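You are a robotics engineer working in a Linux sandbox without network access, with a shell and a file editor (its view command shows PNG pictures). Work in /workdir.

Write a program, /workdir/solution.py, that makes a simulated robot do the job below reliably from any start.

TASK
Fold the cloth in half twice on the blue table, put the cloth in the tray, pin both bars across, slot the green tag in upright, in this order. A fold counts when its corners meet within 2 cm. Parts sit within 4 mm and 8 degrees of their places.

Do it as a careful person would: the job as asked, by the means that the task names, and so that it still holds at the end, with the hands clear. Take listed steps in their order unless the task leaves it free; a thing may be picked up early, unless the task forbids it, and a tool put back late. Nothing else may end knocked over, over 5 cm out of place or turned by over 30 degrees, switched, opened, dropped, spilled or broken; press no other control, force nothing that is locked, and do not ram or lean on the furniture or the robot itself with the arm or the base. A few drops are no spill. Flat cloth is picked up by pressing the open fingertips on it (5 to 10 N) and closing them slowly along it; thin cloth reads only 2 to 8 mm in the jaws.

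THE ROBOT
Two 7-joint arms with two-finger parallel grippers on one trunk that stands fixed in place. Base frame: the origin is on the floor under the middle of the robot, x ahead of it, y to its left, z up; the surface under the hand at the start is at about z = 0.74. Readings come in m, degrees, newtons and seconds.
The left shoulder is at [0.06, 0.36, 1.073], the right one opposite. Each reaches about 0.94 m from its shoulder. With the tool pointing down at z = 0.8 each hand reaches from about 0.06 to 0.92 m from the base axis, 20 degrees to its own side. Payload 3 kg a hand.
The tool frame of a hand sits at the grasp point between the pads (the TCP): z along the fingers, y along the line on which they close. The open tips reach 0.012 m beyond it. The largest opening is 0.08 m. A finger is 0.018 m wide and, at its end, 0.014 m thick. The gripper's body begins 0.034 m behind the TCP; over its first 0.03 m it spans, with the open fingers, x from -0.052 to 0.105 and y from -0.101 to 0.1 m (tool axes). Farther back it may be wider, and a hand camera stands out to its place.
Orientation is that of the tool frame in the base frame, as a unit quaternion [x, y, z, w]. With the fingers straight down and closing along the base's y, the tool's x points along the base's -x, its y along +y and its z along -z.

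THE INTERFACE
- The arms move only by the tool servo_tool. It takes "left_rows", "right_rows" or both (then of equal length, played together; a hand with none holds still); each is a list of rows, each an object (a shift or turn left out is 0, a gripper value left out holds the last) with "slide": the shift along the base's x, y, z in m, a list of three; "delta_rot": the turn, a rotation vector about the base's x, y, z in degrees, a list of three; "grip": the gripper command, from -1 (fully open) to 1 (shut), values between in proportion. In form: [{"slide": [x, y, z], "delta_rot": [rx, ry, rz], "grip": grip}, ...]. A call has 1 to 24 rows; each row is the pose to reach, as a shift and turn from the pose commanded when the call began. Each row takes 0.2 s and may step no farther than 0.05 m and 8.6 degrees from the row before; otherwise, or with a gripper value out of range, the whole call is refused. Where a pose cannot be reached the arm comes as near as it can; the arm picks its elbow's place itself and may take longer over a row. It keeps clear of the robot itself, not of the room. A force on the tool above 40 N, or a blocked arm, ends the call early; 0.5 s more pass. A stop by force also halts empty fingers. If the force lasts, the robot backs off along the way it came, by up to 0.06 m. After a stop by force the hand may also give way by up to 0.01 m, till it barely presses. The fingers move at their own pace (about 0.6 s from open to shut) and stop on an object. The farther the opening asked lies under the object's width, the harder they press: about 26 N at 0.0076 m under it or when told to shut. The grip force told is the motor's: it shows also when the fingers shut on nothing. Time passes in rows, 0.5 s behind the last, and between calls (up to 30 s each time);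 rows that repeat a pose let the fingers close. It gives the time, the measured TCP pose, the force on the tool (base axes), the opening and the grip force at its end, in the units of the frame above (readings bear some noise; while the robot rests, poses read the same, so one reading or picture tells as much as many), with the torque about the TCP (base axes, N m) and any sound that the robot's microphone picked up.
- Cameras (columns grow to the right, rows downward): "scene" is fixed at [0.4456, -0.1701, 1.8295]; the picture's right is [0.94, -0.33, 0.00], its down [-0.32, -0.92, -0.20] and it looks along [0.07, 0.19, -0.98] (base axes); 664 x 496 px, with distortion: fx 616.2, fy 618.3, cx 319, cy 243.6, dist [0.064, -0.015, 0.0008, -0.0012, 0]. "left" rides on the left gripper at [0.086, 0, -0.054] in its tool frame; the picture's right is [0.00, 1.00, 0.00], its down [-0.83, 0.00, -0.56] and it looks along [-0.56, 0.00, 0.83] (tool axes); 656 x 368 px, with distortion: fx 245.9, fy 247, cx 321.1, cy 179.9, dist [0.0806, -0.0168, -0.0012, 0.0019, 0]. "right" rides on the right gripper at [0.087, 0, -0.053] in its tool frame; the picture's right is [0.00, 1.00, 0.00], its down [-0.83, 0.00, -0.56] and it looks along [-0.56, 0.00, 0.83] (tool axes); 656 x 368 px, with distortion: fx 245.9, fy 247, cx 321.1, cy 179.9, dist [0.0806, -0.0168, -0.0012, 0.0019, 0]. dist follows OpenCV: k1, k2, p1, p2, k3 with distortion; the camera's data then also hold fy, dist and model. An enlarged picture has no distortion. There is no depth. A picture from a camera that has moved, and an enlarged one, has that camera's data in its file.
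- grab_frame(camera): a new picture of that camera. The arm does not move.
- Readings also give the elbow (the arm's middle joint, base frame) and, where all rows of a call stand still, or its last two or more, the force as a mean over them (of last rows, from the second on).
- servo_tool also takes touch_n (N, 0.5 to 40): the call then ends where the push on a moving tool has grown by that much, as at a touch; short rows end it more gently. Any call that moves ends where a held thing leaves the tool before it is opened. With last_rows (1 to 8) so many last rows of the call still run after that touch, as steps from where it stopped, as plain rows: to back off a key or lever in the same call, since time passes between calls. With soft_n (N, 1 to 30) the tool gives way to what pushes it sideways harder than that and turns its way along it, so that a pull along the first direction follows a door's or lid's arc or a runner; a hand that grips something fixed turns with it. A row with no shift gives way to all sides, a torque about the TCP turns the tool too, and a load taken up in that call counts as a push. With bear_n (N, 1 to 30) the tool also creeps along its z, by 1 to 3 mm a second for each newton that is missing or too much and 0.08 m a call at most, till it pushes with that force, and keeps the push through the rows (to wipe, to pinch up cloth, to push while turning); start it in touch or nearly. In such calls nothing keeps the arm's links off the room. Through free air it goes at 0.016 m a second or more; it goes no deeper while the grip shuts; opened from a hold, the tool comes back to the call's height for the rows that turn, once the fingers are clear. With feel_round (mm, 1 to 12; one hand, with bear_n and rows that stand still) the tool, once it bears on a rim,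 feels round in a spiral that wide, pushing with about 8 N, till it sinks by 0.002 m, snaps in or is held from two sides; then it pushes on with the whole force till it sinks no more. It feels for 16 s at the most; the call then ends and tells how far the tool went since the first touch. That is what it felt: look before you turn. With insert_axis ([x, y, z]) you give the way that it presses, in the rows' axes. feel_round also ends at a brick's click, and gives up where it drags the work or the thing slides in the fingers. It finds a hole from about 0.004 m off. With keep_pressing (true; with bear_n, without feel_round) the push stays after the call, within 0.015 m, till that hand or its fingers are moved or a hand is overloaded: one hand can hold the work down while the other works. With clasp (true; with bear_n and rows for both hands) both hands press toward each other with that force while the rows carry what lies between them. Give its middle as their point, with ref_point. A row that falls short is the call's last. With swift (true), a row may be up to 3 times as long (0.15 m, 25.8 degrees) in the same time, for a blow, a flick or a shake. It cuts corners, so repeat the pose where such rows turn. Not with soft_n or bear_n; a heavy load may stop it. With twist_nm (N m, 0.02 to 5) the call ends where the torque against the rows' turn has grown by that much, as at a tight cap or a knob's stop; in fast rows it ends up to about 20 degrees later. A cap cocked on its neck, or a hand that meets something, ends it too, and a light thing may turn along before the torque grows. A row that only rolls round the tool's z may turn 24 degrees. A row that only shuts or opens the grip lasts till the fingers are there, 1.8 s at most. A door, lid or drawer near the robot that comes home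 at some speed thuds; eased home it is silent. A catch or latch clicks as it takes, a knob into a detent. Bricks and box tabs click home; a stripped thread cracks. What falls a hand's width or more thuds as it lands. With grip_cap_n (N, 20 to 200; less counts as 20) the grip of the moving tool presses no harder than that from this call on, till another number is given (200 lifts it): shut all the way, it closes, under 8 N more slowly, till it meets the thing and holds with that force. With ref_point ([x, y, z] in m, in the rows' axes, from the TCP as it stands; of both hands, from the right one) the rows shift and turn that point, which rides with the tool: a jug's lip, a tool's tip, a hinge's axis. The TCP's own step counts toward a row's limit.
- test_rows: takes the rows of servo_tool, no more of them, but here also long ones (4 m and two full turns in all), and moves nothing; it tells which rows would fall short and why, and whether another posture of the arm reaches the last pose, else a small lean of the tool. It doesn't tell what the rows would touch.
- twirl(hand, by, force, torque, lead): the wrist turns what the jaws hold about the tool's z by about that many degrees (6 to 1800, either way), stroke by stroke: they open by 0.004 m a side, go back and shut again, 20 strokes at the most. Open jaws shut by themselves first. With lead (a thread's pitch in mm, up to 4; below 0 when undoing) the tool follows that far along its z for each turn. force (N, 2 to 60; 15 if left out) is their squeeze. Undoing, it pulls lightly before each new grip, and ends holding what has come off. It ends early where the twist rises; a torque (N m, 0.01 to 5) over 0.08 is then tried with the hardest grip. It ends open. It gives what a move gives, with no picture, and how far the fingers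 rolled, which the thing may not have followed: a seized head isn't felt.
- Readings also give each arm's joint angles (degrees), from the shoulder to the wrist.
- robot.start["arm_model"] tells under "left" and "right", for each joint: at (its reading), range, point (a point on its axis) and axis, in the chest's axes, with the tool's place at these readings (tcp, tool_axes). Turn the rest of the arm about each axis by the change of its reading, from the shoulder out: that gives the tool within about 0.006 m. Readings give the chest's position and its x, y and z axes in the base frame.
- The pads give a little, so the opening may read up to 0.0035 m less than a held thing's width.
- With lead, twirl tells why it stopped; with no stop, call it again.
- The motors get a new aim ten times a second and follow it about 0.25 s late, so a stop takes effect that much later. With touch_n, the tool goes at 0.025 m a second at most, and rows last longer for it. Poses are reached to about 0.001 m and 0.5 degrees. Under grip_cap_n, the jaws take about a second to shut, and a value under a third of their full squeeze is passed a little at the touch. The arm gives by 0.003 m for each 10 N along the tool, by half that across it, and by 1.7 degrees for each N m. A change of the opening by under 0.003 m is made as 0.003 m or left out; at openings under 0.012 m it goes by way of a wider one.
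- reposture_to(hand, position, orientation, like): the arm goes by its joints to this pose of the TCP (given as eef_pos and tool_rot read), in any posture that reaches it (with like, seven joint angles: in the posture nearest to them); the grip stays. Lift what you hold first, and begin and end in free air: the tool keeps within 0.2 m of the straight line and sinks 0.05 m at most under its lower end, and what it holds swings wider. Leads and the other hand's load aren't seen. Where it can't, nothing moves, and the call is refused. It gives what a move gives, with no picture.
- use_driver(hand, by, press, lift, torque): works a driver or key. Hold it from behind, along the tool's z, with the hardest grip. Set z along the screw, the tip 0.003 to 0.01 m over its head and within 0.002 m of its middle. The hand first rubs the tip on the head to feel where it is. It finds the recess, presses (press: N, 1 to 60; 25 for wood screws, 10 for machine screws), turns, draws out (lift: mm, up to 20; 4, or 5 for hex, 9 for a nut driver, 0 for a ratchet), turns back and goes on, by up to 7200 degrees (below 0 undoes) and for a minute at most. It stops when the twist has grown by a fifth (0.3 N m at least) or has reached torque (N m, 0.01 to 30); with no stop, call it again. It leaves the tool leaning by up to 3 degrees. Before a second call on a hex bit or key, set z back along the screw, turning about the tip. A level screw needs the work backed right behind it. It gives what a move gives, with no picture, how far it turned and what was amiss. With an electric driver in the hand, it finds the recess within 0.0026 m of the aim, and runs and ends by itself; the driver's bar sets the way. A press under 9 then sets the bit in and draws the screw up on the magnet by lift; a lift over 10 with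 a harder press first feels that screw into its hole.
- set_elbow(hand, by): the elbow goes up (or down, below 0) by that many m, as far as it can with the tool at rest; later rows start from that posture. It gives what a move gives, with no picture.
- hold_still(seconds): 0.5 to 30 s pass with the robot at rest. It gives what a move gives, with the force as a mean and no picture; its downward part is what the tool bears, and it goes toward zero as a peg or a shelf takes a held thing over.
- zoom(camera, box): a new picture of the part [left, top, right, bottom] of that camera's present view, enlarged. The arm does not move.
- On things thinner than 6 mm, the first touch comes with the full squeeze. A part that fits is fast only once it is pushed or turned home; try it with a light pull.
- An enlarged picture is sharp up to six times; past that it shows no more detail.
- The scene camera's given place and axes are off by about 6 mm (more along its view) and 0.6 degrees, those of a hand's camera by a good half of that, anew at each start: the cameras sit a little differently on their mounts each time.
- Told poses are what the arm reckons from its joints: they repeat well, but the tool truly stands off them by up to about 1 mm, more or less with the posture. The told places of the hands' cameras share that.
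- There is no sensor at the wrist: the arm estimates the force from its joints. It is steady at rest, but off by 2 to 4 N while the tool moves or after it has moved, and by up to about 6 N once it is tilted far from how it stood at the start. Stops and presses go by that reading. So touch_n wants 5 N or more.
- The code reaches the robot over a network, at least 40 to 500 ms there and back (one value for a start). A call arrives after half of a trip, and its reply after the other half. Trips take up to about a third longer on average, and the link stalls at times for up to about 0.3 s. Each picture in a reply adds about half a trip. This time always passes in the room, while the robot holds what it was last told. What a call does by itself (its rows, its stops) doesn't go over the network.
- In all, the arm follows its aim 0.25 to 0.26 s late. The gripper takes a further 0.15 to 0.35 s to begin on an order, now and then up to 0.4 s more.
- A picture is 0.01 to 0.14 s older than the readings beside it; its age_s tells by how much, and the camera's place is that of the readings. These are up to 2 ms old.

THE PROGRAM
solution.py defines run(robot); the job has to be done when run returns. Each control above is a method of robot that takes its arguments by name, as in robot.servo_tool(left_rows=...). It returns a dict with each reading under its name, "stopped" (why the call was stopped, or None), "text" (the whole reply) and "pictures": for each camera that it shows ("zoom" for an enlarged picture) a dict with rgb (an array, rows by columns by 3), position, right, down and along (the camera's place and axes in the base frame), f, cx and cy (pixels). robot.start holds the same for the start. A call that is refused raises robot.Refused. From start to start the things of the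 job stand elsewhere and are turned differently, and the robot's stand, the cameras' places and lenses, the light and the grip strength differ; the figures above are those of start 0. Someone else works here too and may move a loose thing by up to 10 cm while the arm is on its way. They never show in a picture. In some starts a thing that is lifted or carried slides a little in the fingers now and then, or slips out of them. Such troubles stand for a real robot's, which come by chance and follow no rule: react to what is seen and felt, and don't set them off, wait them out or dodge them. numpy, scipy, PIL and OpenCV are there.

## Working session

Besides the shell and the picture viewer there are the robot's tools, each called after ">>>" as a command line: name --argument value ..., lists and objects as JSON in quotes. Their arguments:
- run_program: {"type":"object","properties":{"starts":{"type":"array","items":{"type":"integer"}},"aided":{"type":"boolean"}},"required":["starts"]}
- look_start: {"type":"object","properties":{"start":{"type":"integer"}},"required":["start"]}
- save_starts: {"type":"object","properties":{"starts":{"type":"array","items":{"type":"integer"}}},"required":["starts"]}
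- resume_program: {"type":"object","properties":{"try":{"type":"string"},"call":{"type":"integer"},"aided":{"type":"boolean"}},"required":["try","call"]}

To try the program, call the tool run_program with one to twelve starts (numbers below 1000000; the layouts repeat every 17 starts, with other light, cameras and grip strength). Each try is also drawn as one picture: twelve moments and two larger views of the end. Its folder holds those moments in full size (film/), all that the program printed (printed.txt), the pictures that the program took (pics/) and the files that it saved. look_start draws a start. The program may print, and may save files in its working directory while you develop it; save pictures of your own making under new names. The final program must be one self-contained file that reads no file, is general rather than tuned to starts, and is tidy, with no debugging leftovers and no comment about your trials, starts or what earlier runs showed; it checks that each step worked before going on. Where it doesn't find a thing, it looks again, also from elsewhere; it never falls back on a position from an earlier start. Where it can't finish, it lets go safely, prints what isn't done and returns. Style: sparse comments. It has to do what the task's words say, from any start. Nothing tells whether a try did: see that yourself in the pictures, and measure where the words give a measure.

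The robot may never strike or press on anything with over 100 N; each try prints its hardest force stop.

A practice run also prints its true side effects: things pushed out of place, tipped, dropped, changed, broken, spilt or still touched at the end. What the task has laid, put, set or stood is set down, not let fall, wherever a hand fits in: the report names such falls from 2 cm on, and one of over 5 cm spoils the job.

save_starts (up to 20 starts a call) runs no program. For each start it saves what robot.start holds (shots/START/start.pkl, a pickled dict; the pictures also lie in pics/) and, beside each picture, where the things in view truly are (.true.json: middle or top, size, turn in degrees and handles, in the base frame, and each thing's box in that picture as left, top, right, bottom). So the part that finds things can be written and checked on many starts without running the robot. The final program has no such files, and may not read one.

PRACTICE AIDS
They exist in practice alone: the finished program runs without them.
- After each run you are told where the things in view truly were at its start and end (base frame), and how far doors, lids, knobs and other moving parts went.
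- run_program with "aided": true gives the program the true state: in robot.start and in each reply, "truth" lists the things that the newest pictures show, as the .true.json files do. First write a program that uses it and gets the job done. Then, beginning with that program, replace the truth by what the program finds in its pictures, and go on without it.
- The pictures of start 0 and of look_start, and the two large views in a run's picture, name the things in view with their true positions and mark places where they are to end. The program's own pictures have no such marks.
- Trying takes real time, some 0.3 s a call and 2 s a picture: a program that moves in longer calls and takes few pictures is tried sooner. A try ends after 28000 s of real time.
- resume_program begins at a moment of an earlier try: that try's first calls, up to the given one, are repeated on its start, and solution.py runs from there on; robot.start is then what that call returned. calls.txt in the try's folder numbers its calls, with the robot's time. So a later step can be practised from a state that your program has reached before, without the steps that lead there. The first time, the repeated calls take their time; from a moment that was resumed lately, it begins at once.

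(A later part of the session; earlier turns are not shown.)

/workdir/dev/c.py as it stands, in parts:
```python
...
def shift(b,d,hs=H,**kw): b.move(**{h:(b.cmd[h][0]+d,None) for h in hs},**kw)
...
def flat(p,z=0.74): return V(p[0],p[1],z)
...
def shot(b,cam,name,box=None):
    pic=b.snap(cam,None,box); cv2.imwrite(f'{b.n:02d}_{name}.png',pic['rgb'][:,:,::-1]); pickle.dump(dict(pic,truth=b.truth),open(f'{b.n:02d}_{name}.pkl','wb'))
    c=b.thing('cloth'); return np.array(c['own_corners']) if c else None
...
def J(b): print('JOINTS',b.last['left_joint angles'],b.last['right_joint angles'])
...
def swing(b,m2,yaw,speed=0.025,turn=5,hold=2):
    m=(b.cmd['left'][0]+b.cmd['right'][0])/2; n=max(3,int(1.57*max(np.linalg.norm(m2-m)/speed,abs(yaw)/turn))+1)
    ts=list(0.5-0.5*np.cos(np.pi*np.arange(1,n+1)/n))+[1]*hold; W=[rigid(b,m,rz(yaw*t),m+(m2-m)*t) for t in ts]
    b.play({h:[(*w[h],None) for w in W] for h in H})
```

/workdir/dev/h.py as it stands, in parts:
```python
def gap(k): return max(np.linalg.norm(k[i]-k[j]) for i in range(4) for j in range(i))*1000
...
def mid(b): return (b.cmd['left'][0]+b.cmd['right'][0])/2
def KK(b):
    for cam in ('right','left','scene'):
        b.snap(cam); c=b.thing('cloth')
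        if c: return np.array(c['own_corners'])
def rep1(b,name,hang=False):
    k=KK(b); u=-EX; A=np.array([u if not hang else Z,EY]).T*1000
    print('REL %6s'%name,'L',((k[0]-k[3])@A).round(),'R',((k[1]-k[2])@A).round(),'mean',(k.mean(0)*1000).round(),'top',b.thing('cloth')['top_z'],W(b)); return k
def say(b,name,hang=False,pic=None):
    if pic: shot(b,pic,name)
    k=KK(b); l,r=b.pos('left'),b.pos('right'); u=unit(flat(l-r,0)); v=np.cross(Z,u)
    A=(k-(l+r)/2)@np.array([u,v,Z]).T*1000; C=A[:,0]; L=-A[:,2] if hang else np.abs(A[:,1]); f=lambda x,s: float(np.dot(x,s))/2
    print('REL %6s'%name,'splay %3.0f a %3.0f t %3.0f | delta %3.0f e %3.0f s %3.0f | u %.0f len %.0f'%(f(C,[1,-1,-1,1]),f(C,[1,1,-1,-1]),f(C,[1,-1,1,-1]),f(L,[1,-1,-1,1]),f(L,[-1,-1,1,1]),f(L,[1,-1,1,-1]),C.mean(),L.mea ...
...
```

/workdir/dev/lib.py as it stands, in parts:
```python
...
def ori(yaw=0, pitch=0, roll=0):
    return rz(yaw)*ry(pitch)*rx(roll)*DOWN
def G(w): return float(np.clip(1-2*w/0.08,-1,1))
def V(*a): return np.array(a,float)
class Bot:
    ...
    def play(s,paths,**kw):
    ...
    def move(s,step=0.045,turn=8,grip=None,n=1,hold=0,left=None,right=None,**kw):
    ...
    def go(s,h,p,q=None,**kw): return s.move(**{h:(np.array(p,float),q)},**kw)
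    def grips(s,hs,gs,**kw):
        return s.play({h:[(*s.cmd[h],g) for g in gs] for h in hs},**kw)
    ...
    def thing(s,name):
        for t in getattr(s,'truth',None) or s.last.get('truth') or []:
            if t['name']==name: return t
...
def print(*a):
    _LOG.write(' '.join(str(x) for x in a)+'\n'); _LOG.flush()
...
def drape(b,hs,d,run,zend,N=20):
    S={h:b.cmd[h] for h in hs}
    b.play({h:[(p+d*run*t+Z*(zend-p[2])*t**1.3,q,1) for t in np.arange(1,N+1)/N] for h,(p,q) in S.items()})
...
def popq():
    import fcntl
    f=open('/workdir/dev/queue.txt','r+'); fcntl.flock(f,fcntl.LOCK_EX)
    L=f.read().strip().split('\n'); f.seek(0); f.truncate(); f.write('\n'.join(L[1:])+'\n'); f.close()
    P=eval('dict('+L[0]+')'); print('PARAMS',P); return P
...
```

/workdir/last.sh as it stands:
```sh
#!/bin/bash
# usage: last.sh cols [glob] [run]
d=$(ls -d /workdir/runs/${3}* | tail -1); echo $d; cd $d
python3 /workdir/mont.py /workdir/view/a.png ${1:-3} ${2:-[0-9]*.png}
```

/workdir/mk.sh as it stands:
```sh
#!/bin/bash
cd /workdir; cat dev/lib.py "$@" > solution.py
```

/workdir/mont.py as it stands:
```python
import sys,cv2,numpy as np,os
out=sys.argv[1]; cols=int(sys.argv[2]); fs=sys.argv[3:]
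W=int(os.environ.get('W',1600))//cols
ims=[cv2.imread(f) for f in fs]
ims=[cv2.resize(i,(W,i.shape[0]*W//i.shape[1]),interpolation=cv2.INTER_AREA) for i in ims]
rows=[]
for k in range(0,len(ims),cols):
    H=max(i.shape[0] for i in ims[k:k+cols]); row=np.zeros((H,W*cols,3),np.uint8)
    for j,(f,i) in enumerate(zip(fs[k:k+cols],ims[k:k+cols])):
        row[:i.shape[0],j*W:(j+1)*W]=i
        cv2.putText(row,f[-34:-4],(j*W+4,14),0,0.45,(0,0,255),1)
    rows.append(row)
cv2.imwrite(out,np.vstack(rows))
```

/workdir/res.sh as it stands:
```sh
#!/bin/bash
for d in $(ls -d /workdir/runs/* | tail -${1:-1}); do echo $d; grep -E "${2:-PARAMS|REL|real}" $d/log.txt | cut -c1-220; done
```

```bash
cd /workdir; ./res.sh 1 "PARAMS|REL|>>|JOINTS"; ./last.sh 3
```

```text
/workdir/runs/052_start0
PARAMS {'sd': 1, 'dy': 0.013}
REL  hang1 L [-1. 15.] R [-3. 11.] mean [ 371. -118.  761.] top 0.889 w 2.5 2.3
REL   over L [19. 13.] R [42.  8.] mean [ 424. -120.  741.] top 0.768 w 39.5 40.5
REL   held splay -22 a -29 t  11 | delta  13 e  -6 s  11 | u 46 len 149 GAP 313 w 25.6 21.9 top 0.775
REL   hang splay -18 a -30 t   2 | delta  23 e  -3 s   7 | u 62 len 156 flare 39 w 25.5 21.9 top 0.972
JOINTS [-7.1, 53.0, 60.5, 83.9, -47.4, 71.1, -30.4] [-15.5, 20.1, 33.7, 114.7, -14.8, 49.3, -63.7]
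REL   hang splay -18 a -32 t  16 | delta  25 e  -6 s   9 | u 69 len 157 flare 35 w 25.5 21.9 top 0.964
REL  table splay  -8 a -24 t   8 | delta -20 e -12 s  -7 | u 69 len 121 GAP 37 w 25.5 21.9 top 0.809
REL   down splay -14 a -24 t   5 | delta -29 e -11 s  -7 | u 69 len 122 GAP 42 w 25.5 21.9 top 0.79
REL   free splay -15 a -23 t   4 | delta -31 e -10 s  -7 | u 69 len 122 GAP 43 w 45.2 21.9 top 0.787
REL  again splay  -9 a -26 t   7 | delta -29 e  -5 s  -2 | u 63 len 113 GAP 42 w 26.0 21.9 top 0.798
REL  hang2 splay -12 a -29 t   1 | delta  28 e  -9 s   8 | u 80 len 149 flare 35 w 25.8 21.9 top 0.981
REL   tray splay -21 a -26 t   0 | delta -24 e -12 s -15 | u 73 len 94 GAP 49 w 26.0 21.9 top 0.836
REL out [[-13.0, -23.0, -0.0], [26.0, -3.0, -0.0], [-1.0, 24.0, 1.0], [-11.0, 3.0, 1.0]] [0.472, 0.255, 0.765] 0.827 GAP 49
/workdir/runs/052_start0
```

View /workdir/view/a.png

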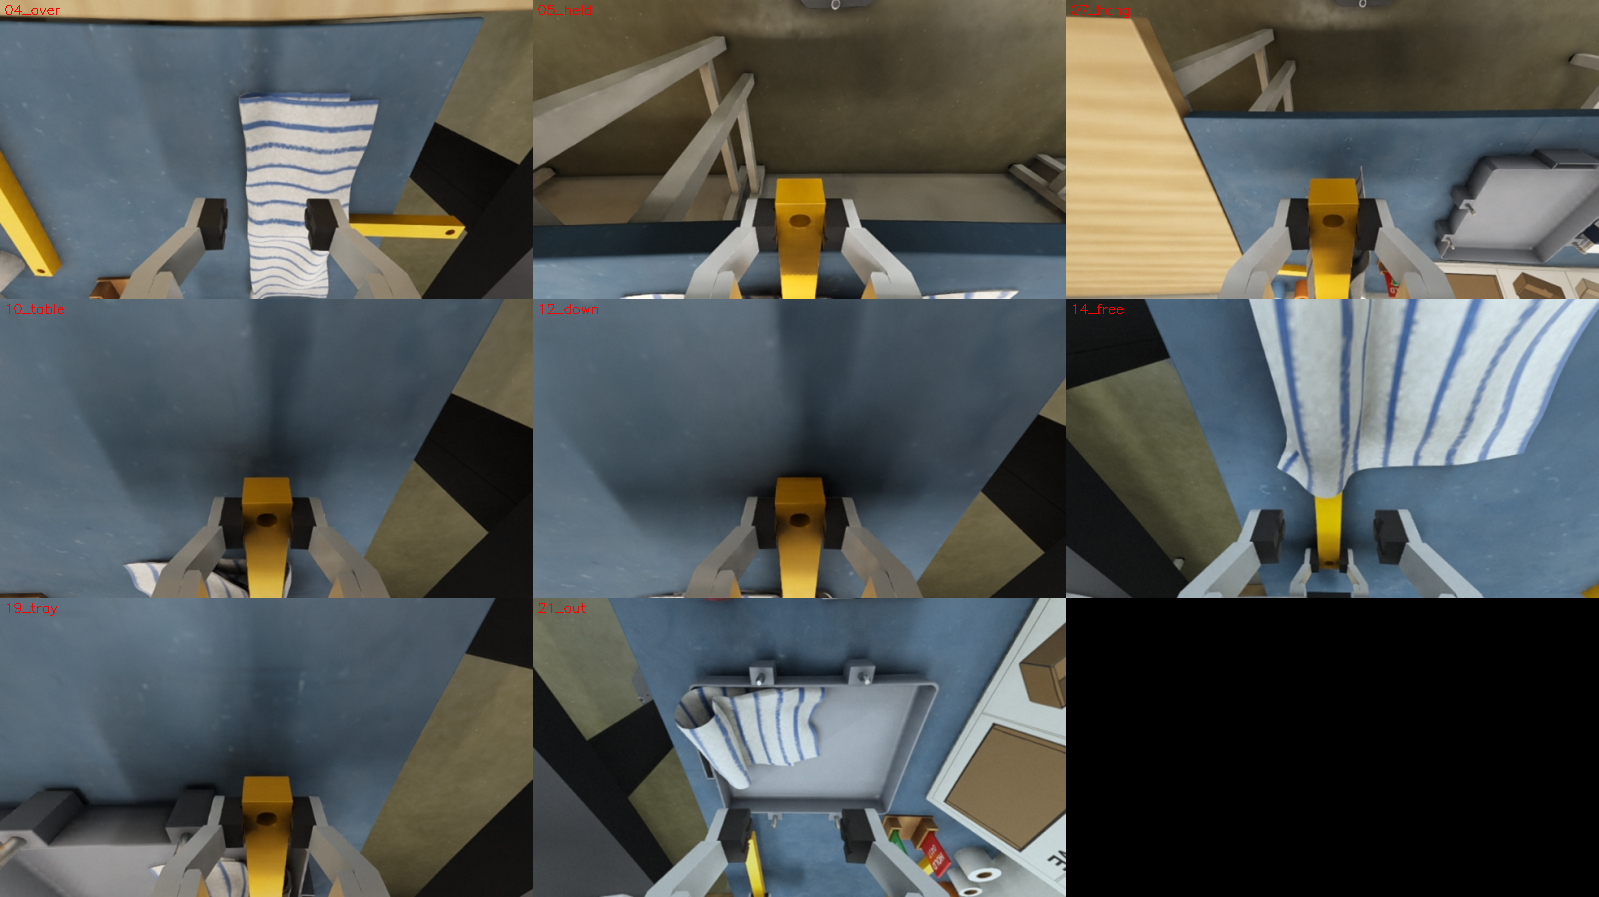

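```bash
cd /workdir; ls runs/052_start0/film; python3 - <<'E'
import cv2,glob,numpy as np
fs=sorted(glob.glob('runs/052_start0/film/*.png'))
print([(f[-20:],cv2.imread(f).shape) for f in fs])
E
```

```text
00_0s.png
01_12s.png
02_24s.png
03_35s.png
04_48s.png
05_64s.png
06_79s.png
07_93s.png
08_108s.png
09_124s.png
10_146s.png
11_156s.png
[('tart0/film/00_0s.png', (400, 640, 3)), ('art0/film/01_12s.png', (400, 640, 3)), ('art0/film/02_24s.png', (400, 640, 3)), ('art0/film/03_35s.png', (400, 640, 3)), ('art0/film/04_48s.png', (400, 640, 3)), ('art0/film/05_64s.png', (400, 640, 3)), ('art0/film/06_79s.png', (400, 640, 3)), ('art0/film/07_93s.png', (400, 640, 3)), ('rt0/film/08_108s.png', (400, 640, 3)), ('rt0/film/09_124s.png', (400, 640, 3)), ('rt0/film/10_146s.png', (400, 640, 3)), ('rt0/film/11_156s.png', (400, 640, 3))]
```

View /workdir/runs/052_start0/film.png

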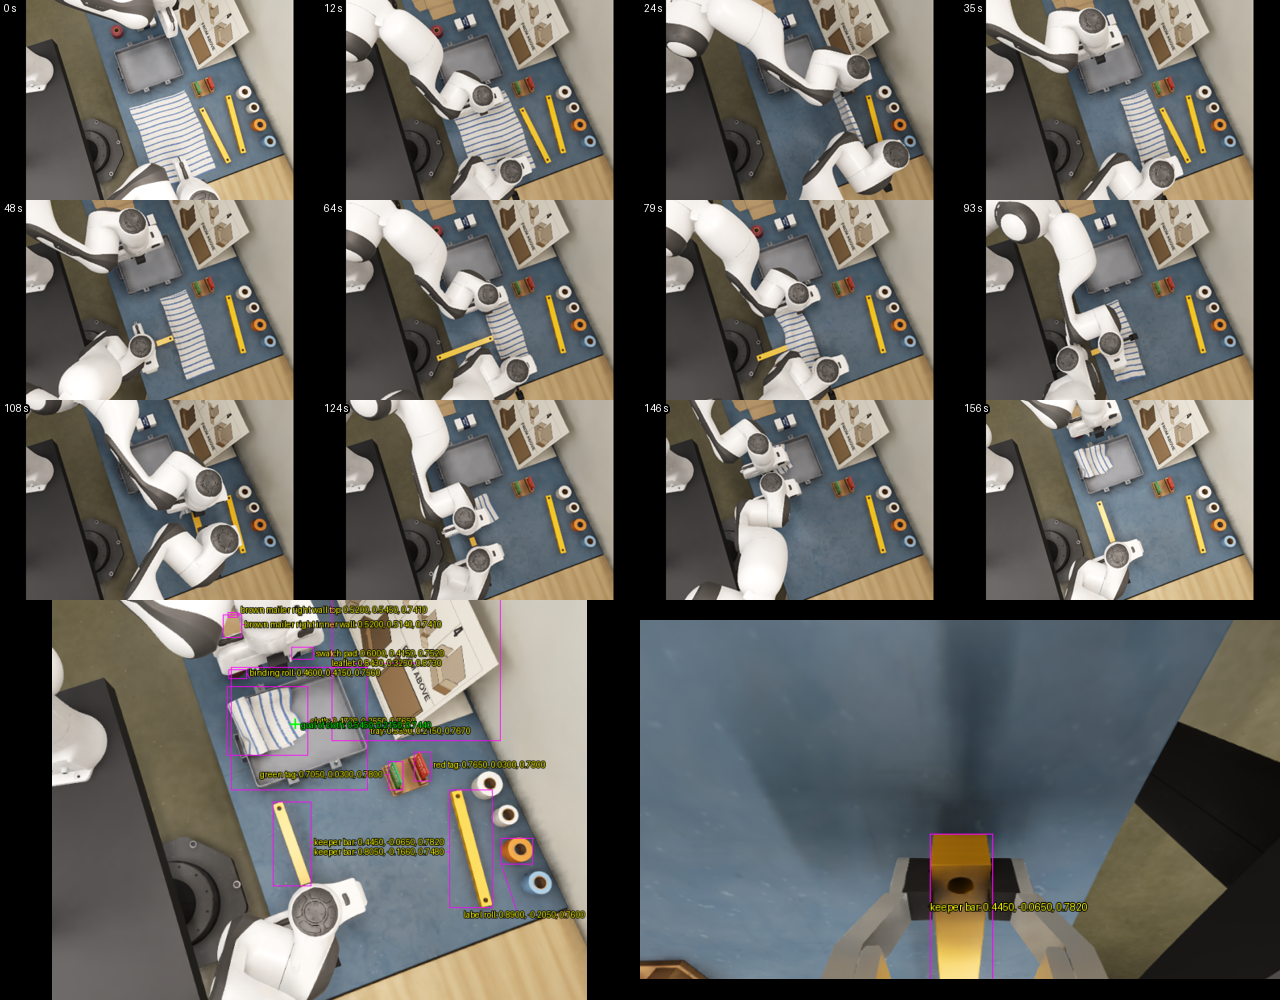

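```bash
cd /workdir; cat > dev/e34.py <<'E'
def relay2(b,g,O,rod):
    k=KK(b); sd=g('sd',1)
    y=rod[1]+g('dy',0)+mid(b)[1]-k[:,1].mean()
    swing(b,V(O[0]+(0.395 if sd>0 else 0.53),y,0.885),g('dyaw',0),speed=0.02); rep1(b,'hang1',True)
    drape(b,H,sd*EX,0.15,0.762)
    b.grips(H,[G(0.04)]*2); shift(b,Z*0.1,step=0.025); k=rep1(b,'over'); shot(b,'right','over'); return k
def line(b,d,pts,step=0.012):
    S=dict(b.cmd); z0=mid(b)[2]; P=np.array([(0,z0)]+list(pts)); s=np.r_[0,np.cumsum(np.linalg.norm(np.diff(P,axis=0),axis=1))]
    n=int(np.ceil(s[-1]/step)); Q=[(np.interp(t,s,P[:,0]),np.interp(t,s,P[:,1])-z0) for t in np.arange(1,n+1)/n*s[-1]]
    b.play({h:[(p+d*x+Z*z,q,None) for x,z in Q] for h,(p,q) in S.items()})
def grab(b,g,rod,xl):
    u=EX; zc=g('zc',0.757); w=g('w',0.034)
    T={'left':(V(xl,rod[1],zc),ori(-180)),'right':(flat(rod-u*0.11,0.7555),ori(0))}
    b.move(left=(flat(T['left'][0]+EY*0.1+EX*0.03,0.88),ori(-135)),right=(flat(T['right'][0]-EY*0.06,0.87),ori(30)),grip=G(w))
    b.move(**{h:(p+Z*0.05,q) for h,(p,q) in T.items()}); b.move(**T,step=0.012); b.grips(['right'],[1],grip_cap_n=200)
    b.grips(['left'],[1],grip_cap_n=g('cap',40)); say(b,'held',pic='left')
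def rodfold(b,g,O,rod,k):
    sd=g('sd',1); grab(b,g,rod,k[:,0].mean()+sd*g('xl',0.025))
    shift(b,Z*0.19,step=0.012,hold=2); say(b,'hang',True,'left')
    x0=O[0]+(0.635 if sd>0 else 0.42); d=-sd*EX
    swing(b,V(x0,O[1]-0.12,0.945),90); J(b)
    for i,pts in enumerate(g('lays')):
        k=say(b,'hang',True); z0=mid(b)[2]-k[:,2].min()+0.745; print('REL z0 %.3f'%z0,pts)
        shift(b,Z*(z0-mid(b)[2]),step=0.012)
        line(b,d,[(x,z0-dz if dz<0.5 else dz) for x,dz in pts]); say(b,'table',pic='left')
        line(b,-d,[(0.04,0.85),(0.11,0.92),(pts[-1][0],0.95)],0.016); shift(b,Z*0,hold=3)
def run(robot):
    b=Bot(robot); P=popq(); g=P.get
    O=V(0,0,0); rod=V(0.406,-0.131,0.748)
    k=relay2(b,g,O,rod); rodfold(b,g,O,rod,k)
E
./mk.sh dev/c.py dev/h.py dev/e34.py; echo "sd=-1,dy=-0.013,lays=[[(0.13,0.79),(0.19,0.79)],[(0.05,0.025),(0.16,0.79),(0.19,0.79)],[(0.07,0.025),(0.17,0.79),(0.19,0.79)],[(0.05,0.025),(0.16,0.79)],[(0.05,0.025),(0.16,0.79),(0.22,0.79)],[(0.05,0.025),(0.16,0.79),(0.19,0.79)]]" > dev/queue.txt
```

```text
(no output)
```

>>> resume_program --try "051_start0" --call 35 --aided true

```text
start 0: the program ran to its end; ended at 181 s after 62 calls; force stops 0; side effects: ks bar is still touched; ticking is still touched; picture: runs/053_start0/film.png
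truly, at the start (base frame, m): cloth middle [0.53, -0.129, 0.741], its own corners [[0.395, 0.058, 0.741], [0.396, -0.302, 0.742], [0.656, -0.311, 0.741], [0.655, 0.049, 0.741]], 100% lying open; blue table top [0.649, 0.315, 0.74], turned -90.0 degrees; tray top [0.545, 0.215, 0.744], turned -90.0 degrees; keeper bar middle [0.703, -0.179, 0.748], turned -86.0 degrees; keeper bar middle [0.805, -0.166, 0.748], turned -99.0 degrees; green tag middle [0.705, 0.03, 0.78], turned -90.0 degrees; tray middle [0.539, 0.215, 0.767], turned -90.0 degrees; leaflet middle [0.843, 0.325, 0.873], turned -90.0 degrees; swatch pad middle [0.6, 0.415, 0.752], turned -180.0 degrees; binding roll middle [0.46, 0.415, 0.756], turned 90.0 degrees; red tag middle [0.765, 0.03, 0.78], turned -90.0 degrees; brown mailer right inner wall middle [0.52, 0.514, 0.741], turned to 0.0 degrees (shut 90.0, open 0.0); brown mailer right wall top middle [0.52, 0.545, 0.741], turned to 0.0 degrees (shut 90.0, open 0.0); brown mailer right back ear middle [0.612, 0.582, 0.741], turned to 0.0 degrees (shut 90.0, open 0.0); brown mailer right outer wall middle [0.52, 0.578, 0.741], turned to 0.0 degrees (shut 90.0, open 0.0)
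truly, at the end (base frame, m): cloth middle [0.422, -0.067, 0.874], its own corners [[0.405, -0.015, 0.784], [0.438, -0.008, 0.789], [0.439, -0.012, 0.776], [0.406, -0.005, 0.802]], 11% lying open; blue table top [0.649, 0.315, 0.74], turned -90.0 degrees; tray top [0.545, 0.215, 0.744], turned -90.0 degrees; keeper bar middle [0.421, -0.094, 0.942], turned -90.0 degrees; keeper bar middle [0.805, -0.166, 0.748], turned -99.0 degrees; green tag middle [0.705, 0.03, 0.78], turned -90.0 degrees; tray middle [0.539, 0.215, 0.767], turned -90.0 degrees; red tag middle [0.765, 0.03, 0.78], turned -90.0 degrees
truly, parts that move: brown mailer right inner wall turns from 90 (shut) to 0 (open) degrees: 0 at the start, 0 to 0 on the way, 0 at the end; brown mailer right wall top turns from 90 (shut) to 0 (open) degrees: 0 at the start, 0 to 0 on the way, 0 at the end; brown mailer right back ear turns from 90 (shut) to 0 (open) degrees: 0 at the start, 0 to 0 on the way, 0 at the end; brown mailer right outer wall turns from 90 (shut) to 0 (open) degrees: 0 at the start, 0 to 0 on the way, 0 at the end
```

```bash
cd /workdir; ./res.sh 1 "PARAMS|REL|>>|JOINTS"; ./last.sh 3
```

```text
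/workdir/runs/053_start0
PARAMS {'sd': -1, 'dy': -0.013, 'lays': [[(0.13, 0.79), (0.19, 0.79)], [(0.05, 0.025), (0.16, 0.79), (0.19, 0.79)], [(0.07, 0.025), (0.17, 0.79), (0.19, 0.79)], [(0.05, 0.025), (0.16, 0.79)], [(0.05, 0.025), (0.16, 0.79)
REL  hang1 L [-2. 13.] R [-3. 11.] mean [ 534. -144.  761.] top 0.889 w 2.5 2.3
REL   over L [ 2. 11.] R [ 3. 12.] mean [ 490. -144.  741.] top 0.768 w 39.5 40.3
REL   held splay  -4 a  -6 t  -1 | delta  -7 e   0 s  15 | u 122 len 157 GAP 330 w 25.8 21.7 top 0.774
REL   hang splay   6 a  -8 t  -3 | delta -11 e  -4 s  16 | u 110 len 163 flare 29 w 25.6 21.7 top 0.957
JOINTS [-15.9, 17.4, 64.5, 128.3, -22.1, 46.1, -26.7] [94.4, -44.9, -73.8, 151.6, -52.9, 58.3, -28.1]
REL   hang splay   1 a  -8 t  -3 | delta -11 e  -4 s  16 | u 111 len 163 flare 32 w 25.6 21.7 top 0.956
REL z0 0.919 [(0.13, 0.79), (0.19, 0.79)]
REL  table splay   9 a  -6 t   1 | delta  12 e  -3 s   2 | u 125 len 121 GAP 18 w 25.6 21.7 top 0.801
REL   hang splay   2 a  -4 t  -7 | delta -10 e  -3 s  15 | u 110 len 163 flare 30 w 25.6 21.7 top 0.961
REL z0 0.919 [(0.05, 0.025), (0.16, 0.79), (0.19, 0.79)]
REL  table splay   6 a  -3 t  -3 | delta  11 e   3 s   4 | u 122 len 122 GAP 16 w 25.6 21.7 top 0.801
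REL   hang splay   1 a  -4 t  -6 | delta -10 e  -4 s  16 | u 109 len 163 flare 24 w 25.6 21.7 top 0.961
REL z0 0.919 [(0.07, 0.025), (0.17, 0.79), (0.19, 0.79)]
REL  table splay   6 a  -3 t  -5 | delta   6 e  -1 s   8 | u 122 len 120 GAP 14 w 25.6 21.7 top 0.801
REL   hang splay  -1 a  -3 t  -7 | delta -11 e  -2 s  16 | u 110 len 163 flare 25 w 25.6 21.7 top 0.961
REL z0 0.919 [(0.05, 0.025), (0.16, 0.79)]
REL  table splay   4 a  -4 t  -4 | delta   9 e   1 s   6 | u 117 len 123 GAP 15 w 25.6 21.7 top 0.802
REL   hang splay  -1 a  -3 t  -6 | delta -11 e  -3 s  15 | u 109 len 163 flare 32 w 25.8 21.7 top 0.961
REL z0 0.919 [(0.05, 0.025), (0.16, 0.79), (0.22, 0.79)]
REL  table splay   4 a  -3 t  -5 | delta   7 e   1 s   7 | u 122 len 120 GAP 14 w 25.6 21.7 top 0.801
REL   hang splay   0 a  -3 t  -6 | delta -11 e  -3 s  16 | u 110 len 162 flare 30 w 25.8 21.9 top 0.962
REL z0 0.919 [(0.05, 0.025), (0.16, 0.79), (0.19, 0.79)]
REL  table splay   5 a  -3 t  -4 | delta   7 e   0 s   7 | u 123 len 120 GAP 14 w 25.8 21.9 top 0.801
/workdir/runs/053_start0
```

View /workdir/view/a.png

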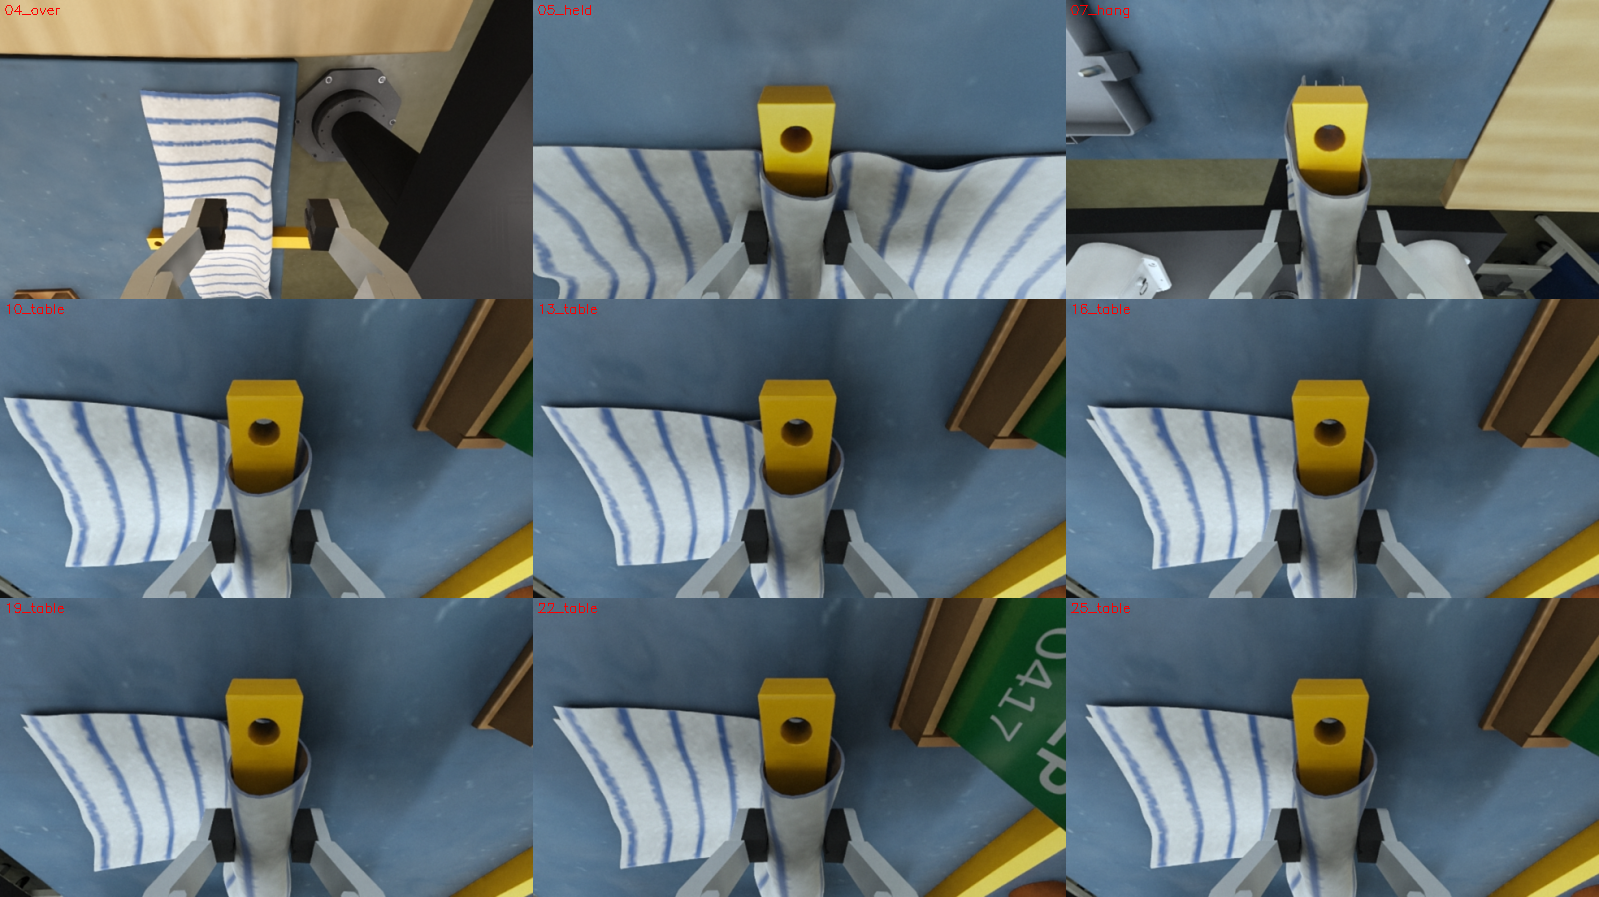

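```bash
cd /workdir; cat > dev/e35.py <<'E'
def relay2(b,g,O,rod):
    k=KK(b)
    y=rod[1]+g('dy',-0.01)+mid(b)[1]-k[:,1].mean()
    swing(b,V(O[0]+0.555,y,0.885),g('dyaw',0),speed=0.02); rep1(b,'hang1',True)
    drape(b,H,-EX,0.15,0.762)
    b.grips(H,[G(0.04)]*2); shift(b,Z*0.1,step=0.025); k=rep1(b,'over'); return k
def line(b,d,pts,step=0.012,hs=H):
    S={h:b.cmd[h] for h in hs}; z0=b.cmd[hs[-1]][0][2]; P=np.array([(0,z0)]+list(pts)); s=np.r_[0,np.cumsum(np.linalg.norm(np.diff(P,axis=0),axis=1))]
    n=int(np.ceil(s[-1]/step)); Q=[(np.interp(t,s,P[:,0]),np.interp(t,s,P[:,1])-z0) for t in np.arange(1,n+1)/n*s[-1]]
    b.play({h:[(p+d*x+Z*z,q,None) for x,z in Q] for h,(p,q) in S.items()})
def clamp(b,g,p,q):
    b.go('left',p+Z*0.04,q,grip=G(0.046)); b.go('left',p,step=0.015); b.grips(['left'],[G(0.036),G(0.03),1],grip_cap_n=g('cap',40))
def grab(b,g,rod,xl):
    T={'left':(V(xl,rod[1],0.84),ori(-180)),'right':(flat(rod-EX*0.11,0.81),ori(0))}
    b.move(left=(flat(T['left'][0]+EY*0.1+EX*0.03,0.88),ori(-135)),right=(flat(T['right'][0]-EY*0.06,0.87),ori(30)),grip=G(0.046))
    b.move(**T); b.go('right',flat(T['right'][0],0.7555),step=0.02); b.grips(['right'],[1],grip_cap_n=200)
    up=g('up',0.04); b.go('right',flat(T['right'][0],0.7555+up),step=0.008); say(b,'raised')
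    clamp(b,g,flat(T['left'][0],0.7555+up+g('dz',0.001)),ori(-180)); say(b,'held',pic='left')
def rodfold(b,g,O,rod,k):
    xl=g('xl',0.04); grab(b,g,rod,k[:,0].mean()-xl)
    shift(b,Z*(0.945-mid(b)[2]),step=0.012,hold=2); say(b,'hang',True); d=EX
    swing(b,V(O[0]+0.43,O[1]-0.16,0.945),90); k=say(b,'hang',True); hl=mid(b)[2]-k[:,2].min(); print('REL hl',hl)
    line(b,d,[(0,0.745+hl),(0.05,0.72+hl),(0.15,0.79),(0.18,0.79)]); say(b,'table')
    if g('rel',1):
        back=dict(b.cmd)
        line(b,d,[(0.012,0.772),(0.018,0.7595)],0.006); say(b,'down',pic='left')
        b.grips(['left'],[G(0.046)]); b.go('left',b.cmd['left'][0]+Z*0.09); say(b,'free',pic='left')
        line(b,-d,[(0.006,0.772),(0.018,0.79)],0.006,['right']); clamp(b,g,*back['left']); say(b,'again',pic='left')
    line(b,-d,[(0.04,0.85),(0.11,0.92),(0.14,0.985)],0.016)
    m=mid(b)-b.cmd['left'][0]; x0=O[0]+0.447
    swing(b,V(x0,O[1]+0.215+0.062-xl+m[1],0.985),0)
    for i,pts in enumerate(g('lays')):
        if i: line(b,-d,[(0.03,0.85),(0.09,0.92),(mid(b)[0]-x0,0.955)],0.016); shift(b,Z*0,hold=3)
        say(b,'hang',True); z0=0.749+hl; print('REL',pts)
        line(b,d,[(0,z0)]+[(x,z0-dz if dz<0.5 else dz) for x,dz in pts]); say(b,'tray',pic='left')
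    b.grips(['left'],[G(0.036)]); b.go('right',b.cmd['right'][0]-EY*(xl+0.035),step=0.012); shot(b,'left','part')
    b.grips(['left'],[G(0.02),G(0.01),1],grip_cap_n=40); shot(b,'left','pinched')
    b.go('right',b.cmd['right'][0]-EY*0.16,step=0.02); shot(b,'left','out')
    line(b,d,[(0.025,0.78),(0.04,0.768)],0.008,['left']); b.grips(['left'],[G(0.04)]); b.go('left',b.cmd['left'][0]+Z*0.05); b.go('left',O+V(0.54,0.25,0.9)); shot(b,'left','end')
    k=KK(b); print('REL out',((k-k.mean(0))*1000).round().tolist(),k.mean(0),b.thing('cloth')['centre'],b.thing('cloth')['top_z'],'GAP %.0f'%gap(k))
def run(robot):
    b=Bot(robot); P=popq(); g=P.get
    O=V(0,0,0); rod=V(0.406,-0.131,0.748)
    k=relay2(b,g,O,rod); rodfold(b,g,O,rod,k)
E
./mk.sh dev/c.py dev/h.py dev/e35.py; echo "dy=-0.009,lays=[[(0.125,0.792)],[(0.06,0.03),(0.125,0.792)],[(0.08,0.05),(0.125,0.792)]]" > dev/queue.txt
```

```text
(no output)
```

>>> resume_program --try "051_start0" --call 35 --aided true

```text
start 0: the program ran to its end; ended at 189 s after 69 calls; force stops 0; side effects: ks bar is still touched; picture: runs/054_start0/film.png
truly, at the start (base frame, m): cloth middle [0.53, -0.129, 0.741], its own corners [[0.395, 0.058, 0.741], [0.396, -0.302, 0.742], [0.656, -0.311, 0.741], [0.655, 0.049, 0.741]], 100% lying open; blue table top [0.649, 0.315, 0.74], turned -90.0 degrees; tray top [0.545, 0.215, 0.744], turned -90.0 degrees; keeper bar middle [0.703, -0.179, 0.748], turned -86.0 degrees; keeper bar middle [0.805, -0.166, 0.748], turned -99.0 degrees; green tag middle [0.705, 0.03, 0.78], turned -90.0 degrees; tray middle [0.539, 0.215, 0.767], turned -90.0 degrees; leaflet middle [0.843, 0.325, 0.873], turned -90.0 degrees; swatch pad middle [0.6, 0.415, 0.752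], turned -180.0 degrees; binding roll middle [0.46, 0.415, 0.756], turned 90.0 degrees; red tag middle [0.765, 0.03, 0.78], turned -90.0 degrees; brown mailer right inner wall middle [0.52, 0.514, 0.741], turned to 0.0 degrees (shut 90.0, open 0.0); brown mailer right wall top middle [0.52, 0.545, 0.741], turned to 0.0 degrees (shut 90.0, open 0.0); brown mailer right back ear middle [0.612, 0.582, 0.741], turned to 0.0 degrees (shut 90.0, open 0.0); brown mailer right outer wall middle [0.52, 0.578, 0.741], turned to 0.0 degrees (shut 90.0, open 0.0)
truly, at the end (base frame, m): cloth middle [0.573, 0.219, 0.752], its own corners [[0.516, 0.279, 0.748], [0.458, 0.269, 0.748], [0.472, 0.27, 0.745], [0.532, 0.276, 0.75]], 28% lying open; blue table top [0.649, 0.315, 0.74], turned -90.0 degrees; tray top [0.545, 0.215, 0.744], turned -90.0 degrees; keeper bar middle [0.573, -0.066, 0.782], turned -90.0 degrees; keeper bar middle [0.805, -0.166, 0.748], turned -99.0 degrees; green tag middle [0.705, 0.03, 0.78], turned -90.0 degrees; tray middle [0.539, 0.215, 0.767], turned -90.0 degrees; red tag middle [0.765, 0.03, 0.78], turned -90.0 degrees; leaflet middle [0.843, 0.325, 0.873], turned -90.0 degrees; label roll middle [0.89, -0.205, 0.76], turned 90.0 degrees; label roll middle [0.898, -0.13, 0.76], turned 90.0 degrees; label roll middle [0.89, -0.055, 0.76], turned 90.0 degrees; label roll middle [0.898, -0.28, 0.76], turned 90.0 degrees; brown mailer right outer wall middle [0.52, 0.578, 0.741], turned to 0.0 degrees (shut 90.0, open 0.0); brown mailer right front ear middle [0.428, 0.582, 0.741], turned to -0.0 degrees (shut 90.0, open 0.0)
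truly, parts that move: brown mailer right inner wall turns from 90 (shut) to 0 (open) degrees: 0 at the start, 0 to 0 on the way, 0 at the end; brown mailer right wall top turns from 90 (shut) to 0 (open) degrees: 0 at the start, 0 to 0 on the way, 0 at the end; brown mailer right back ear turns from 90 (shut) to 0 (open) degrees: 0 at the start, 0 to 0 on the way, 0 at the end; brown mailer right outer wall turns from 90 (shut) to 0 (open) degrees: 0 at the start, 0 to 0 on the way, 0 at the end; brown mailer right front ear turns from 90 (shut) to 0 (open) degrees: -0 at the start, -0 to -0 on the way, -0 at the end
```

```bash
cd /workdir; ./res.sh 1 "PARAMS|REL|>>|JOINTS"; ./last.sh 3
```

```text
/workdir/runs/054_start0
PARAMS {'dy': -0.009, 'lays': [[(0.125, 0.792)], [(0.06, 0.03), (0.125, 0.792)], [(0.08, 0.05), (0.125, 0.792)]]}
REL  hang1 L [-2. 13.] R [-3. 11.] mean [ 560. -139.  761.] top 0.889 w 2.5 2.3
REL   over L [-2. 11.] R [2. 9.] mean [ 515. -140.  742.] top 0.771 w 39.5 40.3
REL raised splay   1 a  -1 t   1 | delta -25 e  -1 s  10 | u 131 len 158 GAP 325 w 45.4 21.7 top 0.809
REL   held splay   6 a  -0 t   2 | delta -34 e  -1 s  10 | u 138 len 137 GAP 285 w 26.6 21.7 top 0.811
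REL   hang splay  -2 a  -4 t   6 | delta -32 e  -5 s   9 | u 125 len 166 flare 47 w 25.3 21.7 top 0.954
REL   hang splay  -8 a  -4 t   7 | delta -30 e  -5 s   9 | u 124 len 165 flare 36 w 25.3 21.7 top 0.954
REL hl 0.18200000000000005
REL  table splay  -4 a  -1 t   8 | delta -11 e   0 s  -3 | u 133 len 125 GAP 15 w 25.3 21.7 top 0.8
REL   down splay  -6 a  -1 t   9 | delta  -6 e   0 s  -3 | u 135 len 131 GAP 16 w 24.9 21.9 top 0.777
REL   free splay  -6 a  -1 t   8 | delta  -9 e  -3 s  -0 | u 134 len 132 GAP 17 w 46.2 21.9 top 0.778
REL  again splay  -6 a  -1 t   8 | delta -12 e  -8 s   3 | u 135 len 112 GAP 21 w 25.5 21.7 top 0.802
REL   hang splay  -8 a   3 t   0 | delta -70 e  -4 s  16 | u 128 len 164 flare 47 w 25.3 21.7 top 0.997
REL [(0.125, 0.792)]
REL   tray splay  -1 a  -1 t   4 | delta  -4 e -17 s   0 | u 128 len 104 GAP 21 w 25.3 21.7 top 0.804
REL   hang splay  -6 a   5 t  -1 | delta -69 e  -5 s  16 | u 125 len 164 flare 44 w 25.3 21.7 top 0.967
REL [(0.06, 0.03), (0.125, 0.792)]
REL   tray splay   4 a   2 t   3 | delta -37 e -16 s   1 | u 124 len 91 GAP 53 w 25.3 21.7 top 0.805
REL   hang splay  -6 a   6 t  -3 | delta -69 e  -4 s  16 | u 125 len 164 flare 40 w 25.3 21.7 top 0.967
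REL [(0.08, 0.05), (0.125, 0.792)]
REL   tray splay   2 a   2 t   1 | delta -41 e -16 s   0 | u 122 len 87 GAP 57 w 25.3 21.7 top 0.805
REL out [[22.0, 6.0, 0.0], [-36.0, -5.0, 0.0], [-23.0, -4.0, -3.0], [38.0, 3.0, 2.0]] [0.4945 0.2735 0.7478] [0.573, 0.219, 0.752] 0.782 GAP 74
/workdir/runs/054_start0
```

View /workdir/view/a.png

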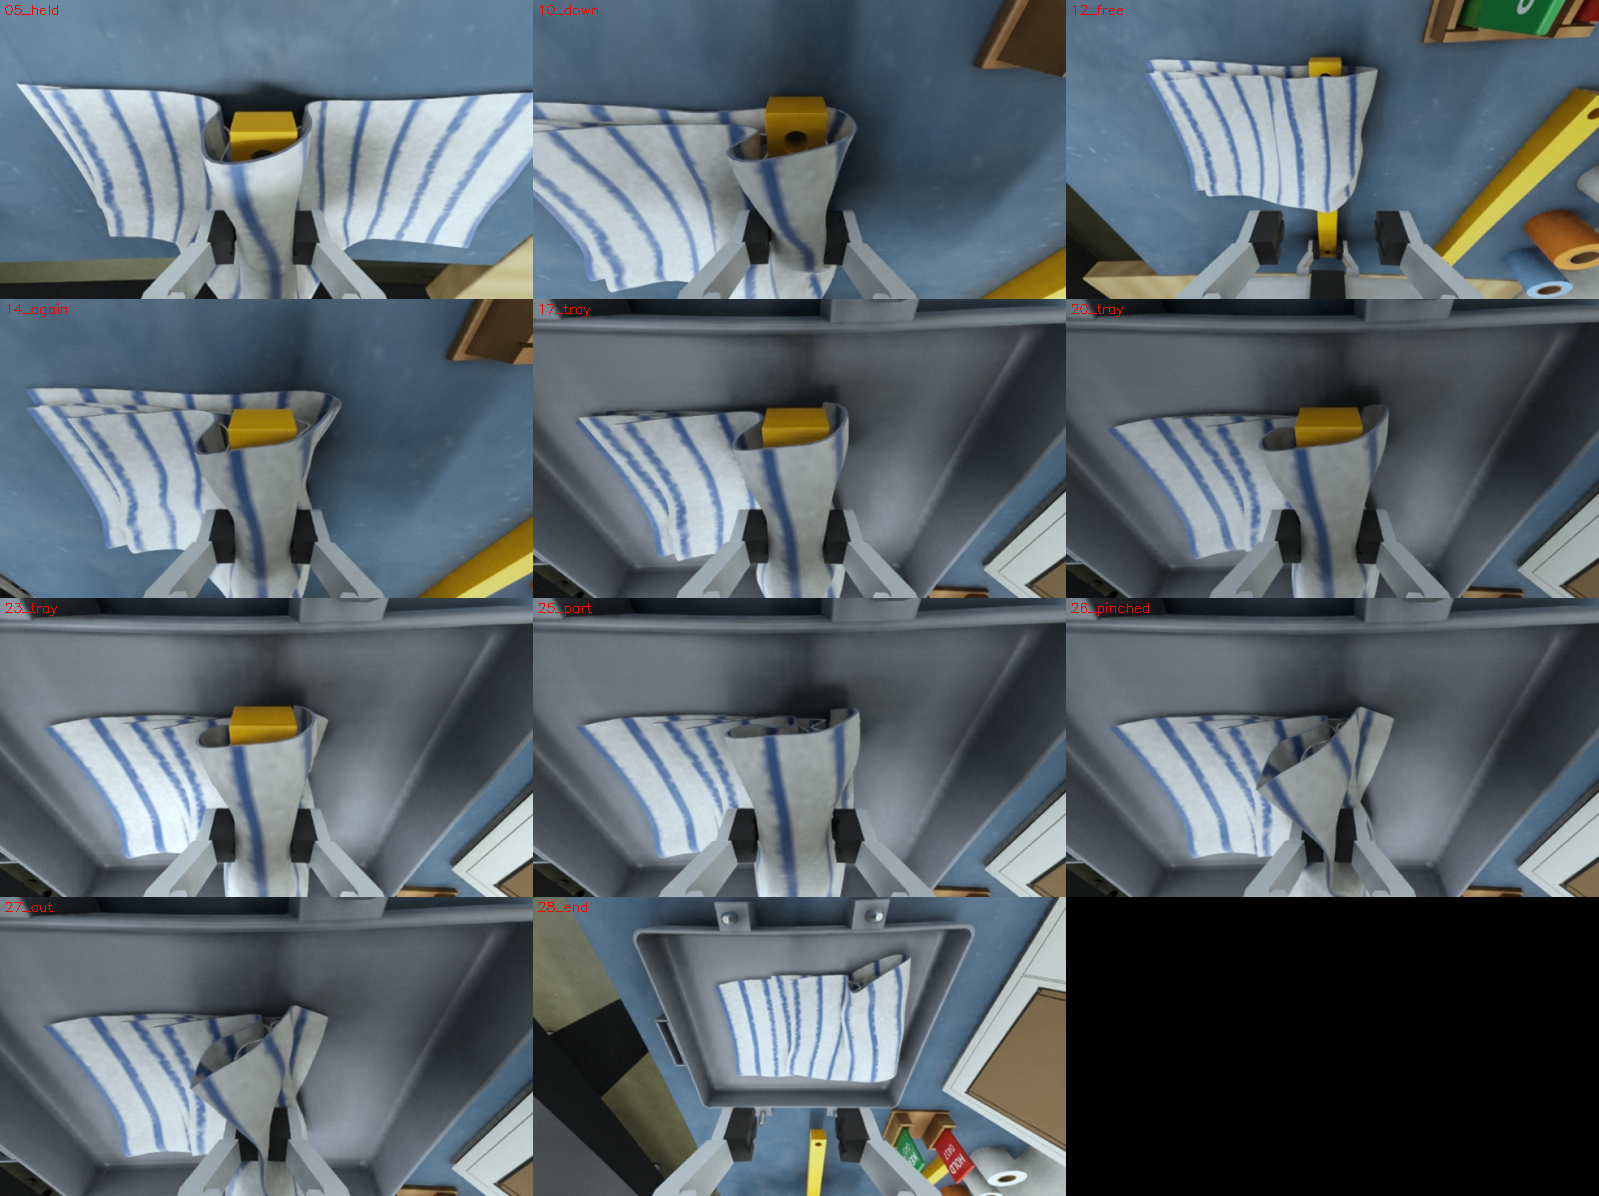

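```bash
cd /workdir; python3 - <<'E'
s=open('dev/e35.py').read()
i=s.index('def clamp')
s=s[:i]+'''def clamp(b,g,p,q):
    w=g('w',0.046)
    b.go('left',p+Z*0.04,q,grip=G(w)); b.go('left',p,step=0.015); b.grips(['left'],[G(w-(w-0.024)*t) for t in (0.25,0.5,0.75,1)]+[1],grip_cap_n=g('cap',40))
def grab(b,g,rod,xl):
    T={'left':(V(xl,rod[1],0.82),ori(-180)),'right':(flat(rod-EX*0.11,0.81),ori(0))}
    b.move(left=(flat(T['left'][0]+EY*0.1+EX*0.03,0.88),ori(-135)),right=(flat(T['right'][0]-EY*0.06,0.87),ori(30)),grip=G(0.046))
    b.move(**T); b.go('right',flat(T['right'][0],0.7555),step=0.02); b.grips(['right'],[1],grip_cap_n=200)
    clamp(b,g,flat(T['left'][0],g('zc',0.757)),ori(-180)); say(b,'held',pic='left')
def rodfold(b,g,O,rod,k):
    xl=g('xl',0.045); grab(b,g,rod,k[:,0].mean()-xl)
    shift(b,Z*(0.945-mid(b)[2]),step=0.012,hold=2); d=EX
    swing(b,V(O[0]+0.43,O[1]-0.16,0.945),90)
    for i in range(g('n',3)):
        k=say(b,'hang',True); hl=mid(b)[2]-k[:,2].min()
        line(b,d,[(0,0.745+hl),(0.05,0.72+hl),(0.15,0.79),(0.19,0.765),(0.2,0.76)]); say(b,'table')
        back=dict(b.cmd)
        b.grips(['left'],[G(0.046)]); b.go('left',b.cmd['left'][0]+Z*0.09); say(b,'free',pic='left')
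        clamp(b,g,*back['left']); say(b,'again',pic='left')
        line(b,-d,[(0.05,0.81),(0.12,0.88),(0.2,0.955)],0.016); shift(b,Z*0,hold=3)
    shift(b,Z*0.03,step=0.015)
    m=mid(b)-b.cmd['left'][0]; x0=O[0]+0.442
    swing(b,V(x0,O[1]+0.215+0.062-xl+m[1],0.985),0)
    for i,pts in enumerate(g('lays')):
        if i: line(b,-d,[(0.03,0.85),(0.09,0.92),(mid(b)[0]-x0,0.955)],0.016); shift(b,Z*0,hold=3)
        k=say(b,'hang',True); z0=0.749+mid(b)[2]-k[:,2].min(); print('REL',pts)
        line(b,d,[(0,z0)]+[(x,z0-dz if dz<0.5 else dz) for x,dz in pts]); say(b,'tray',pic='left')
    b.grips(['left'],[G(0.036)]); b.go('right',b.cmd['right'][0]-EY*(xl+0.035),step=0.012)
    b.grips(['left'],[G(0.02),G(0.01),1],grip_cap_n=40)
    b.go('right',b.cmd['right'][0]-EY*0.16,step=0.02); shot(b,'left','out')
    line(b,d,[(0.03,0.78),(0.05,0.768)],0.008,['left']); b.grips(['left'],[G(0.04)]); b.go('left',b.cmd['left'][0]+Z*0.05); b.go('left',O+V(0.54,0.25,0.9)); shot(b,'left','end')
    k=KK(b); print('REL out',((k-k.mean(0))*1000).round().tolist(),k.mean(0),b.thing('cloth')['centre'],b.thing('cloth')['top_z'],'GAP %.0f'%gap(k))
'''+s[s.index('def run(robot)'):]
open('dev/e36.py','w').write(s)
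E
./mk.sh dev/c.py dev/h.py dev/e36.py; echo "dy=-0.009,lays=[[(0.05,0.025),(0.13,0.792)],[(0.04,0.025),(0.13,0.792)]]" > dev/queue.txt
```

```text
(no output)
```

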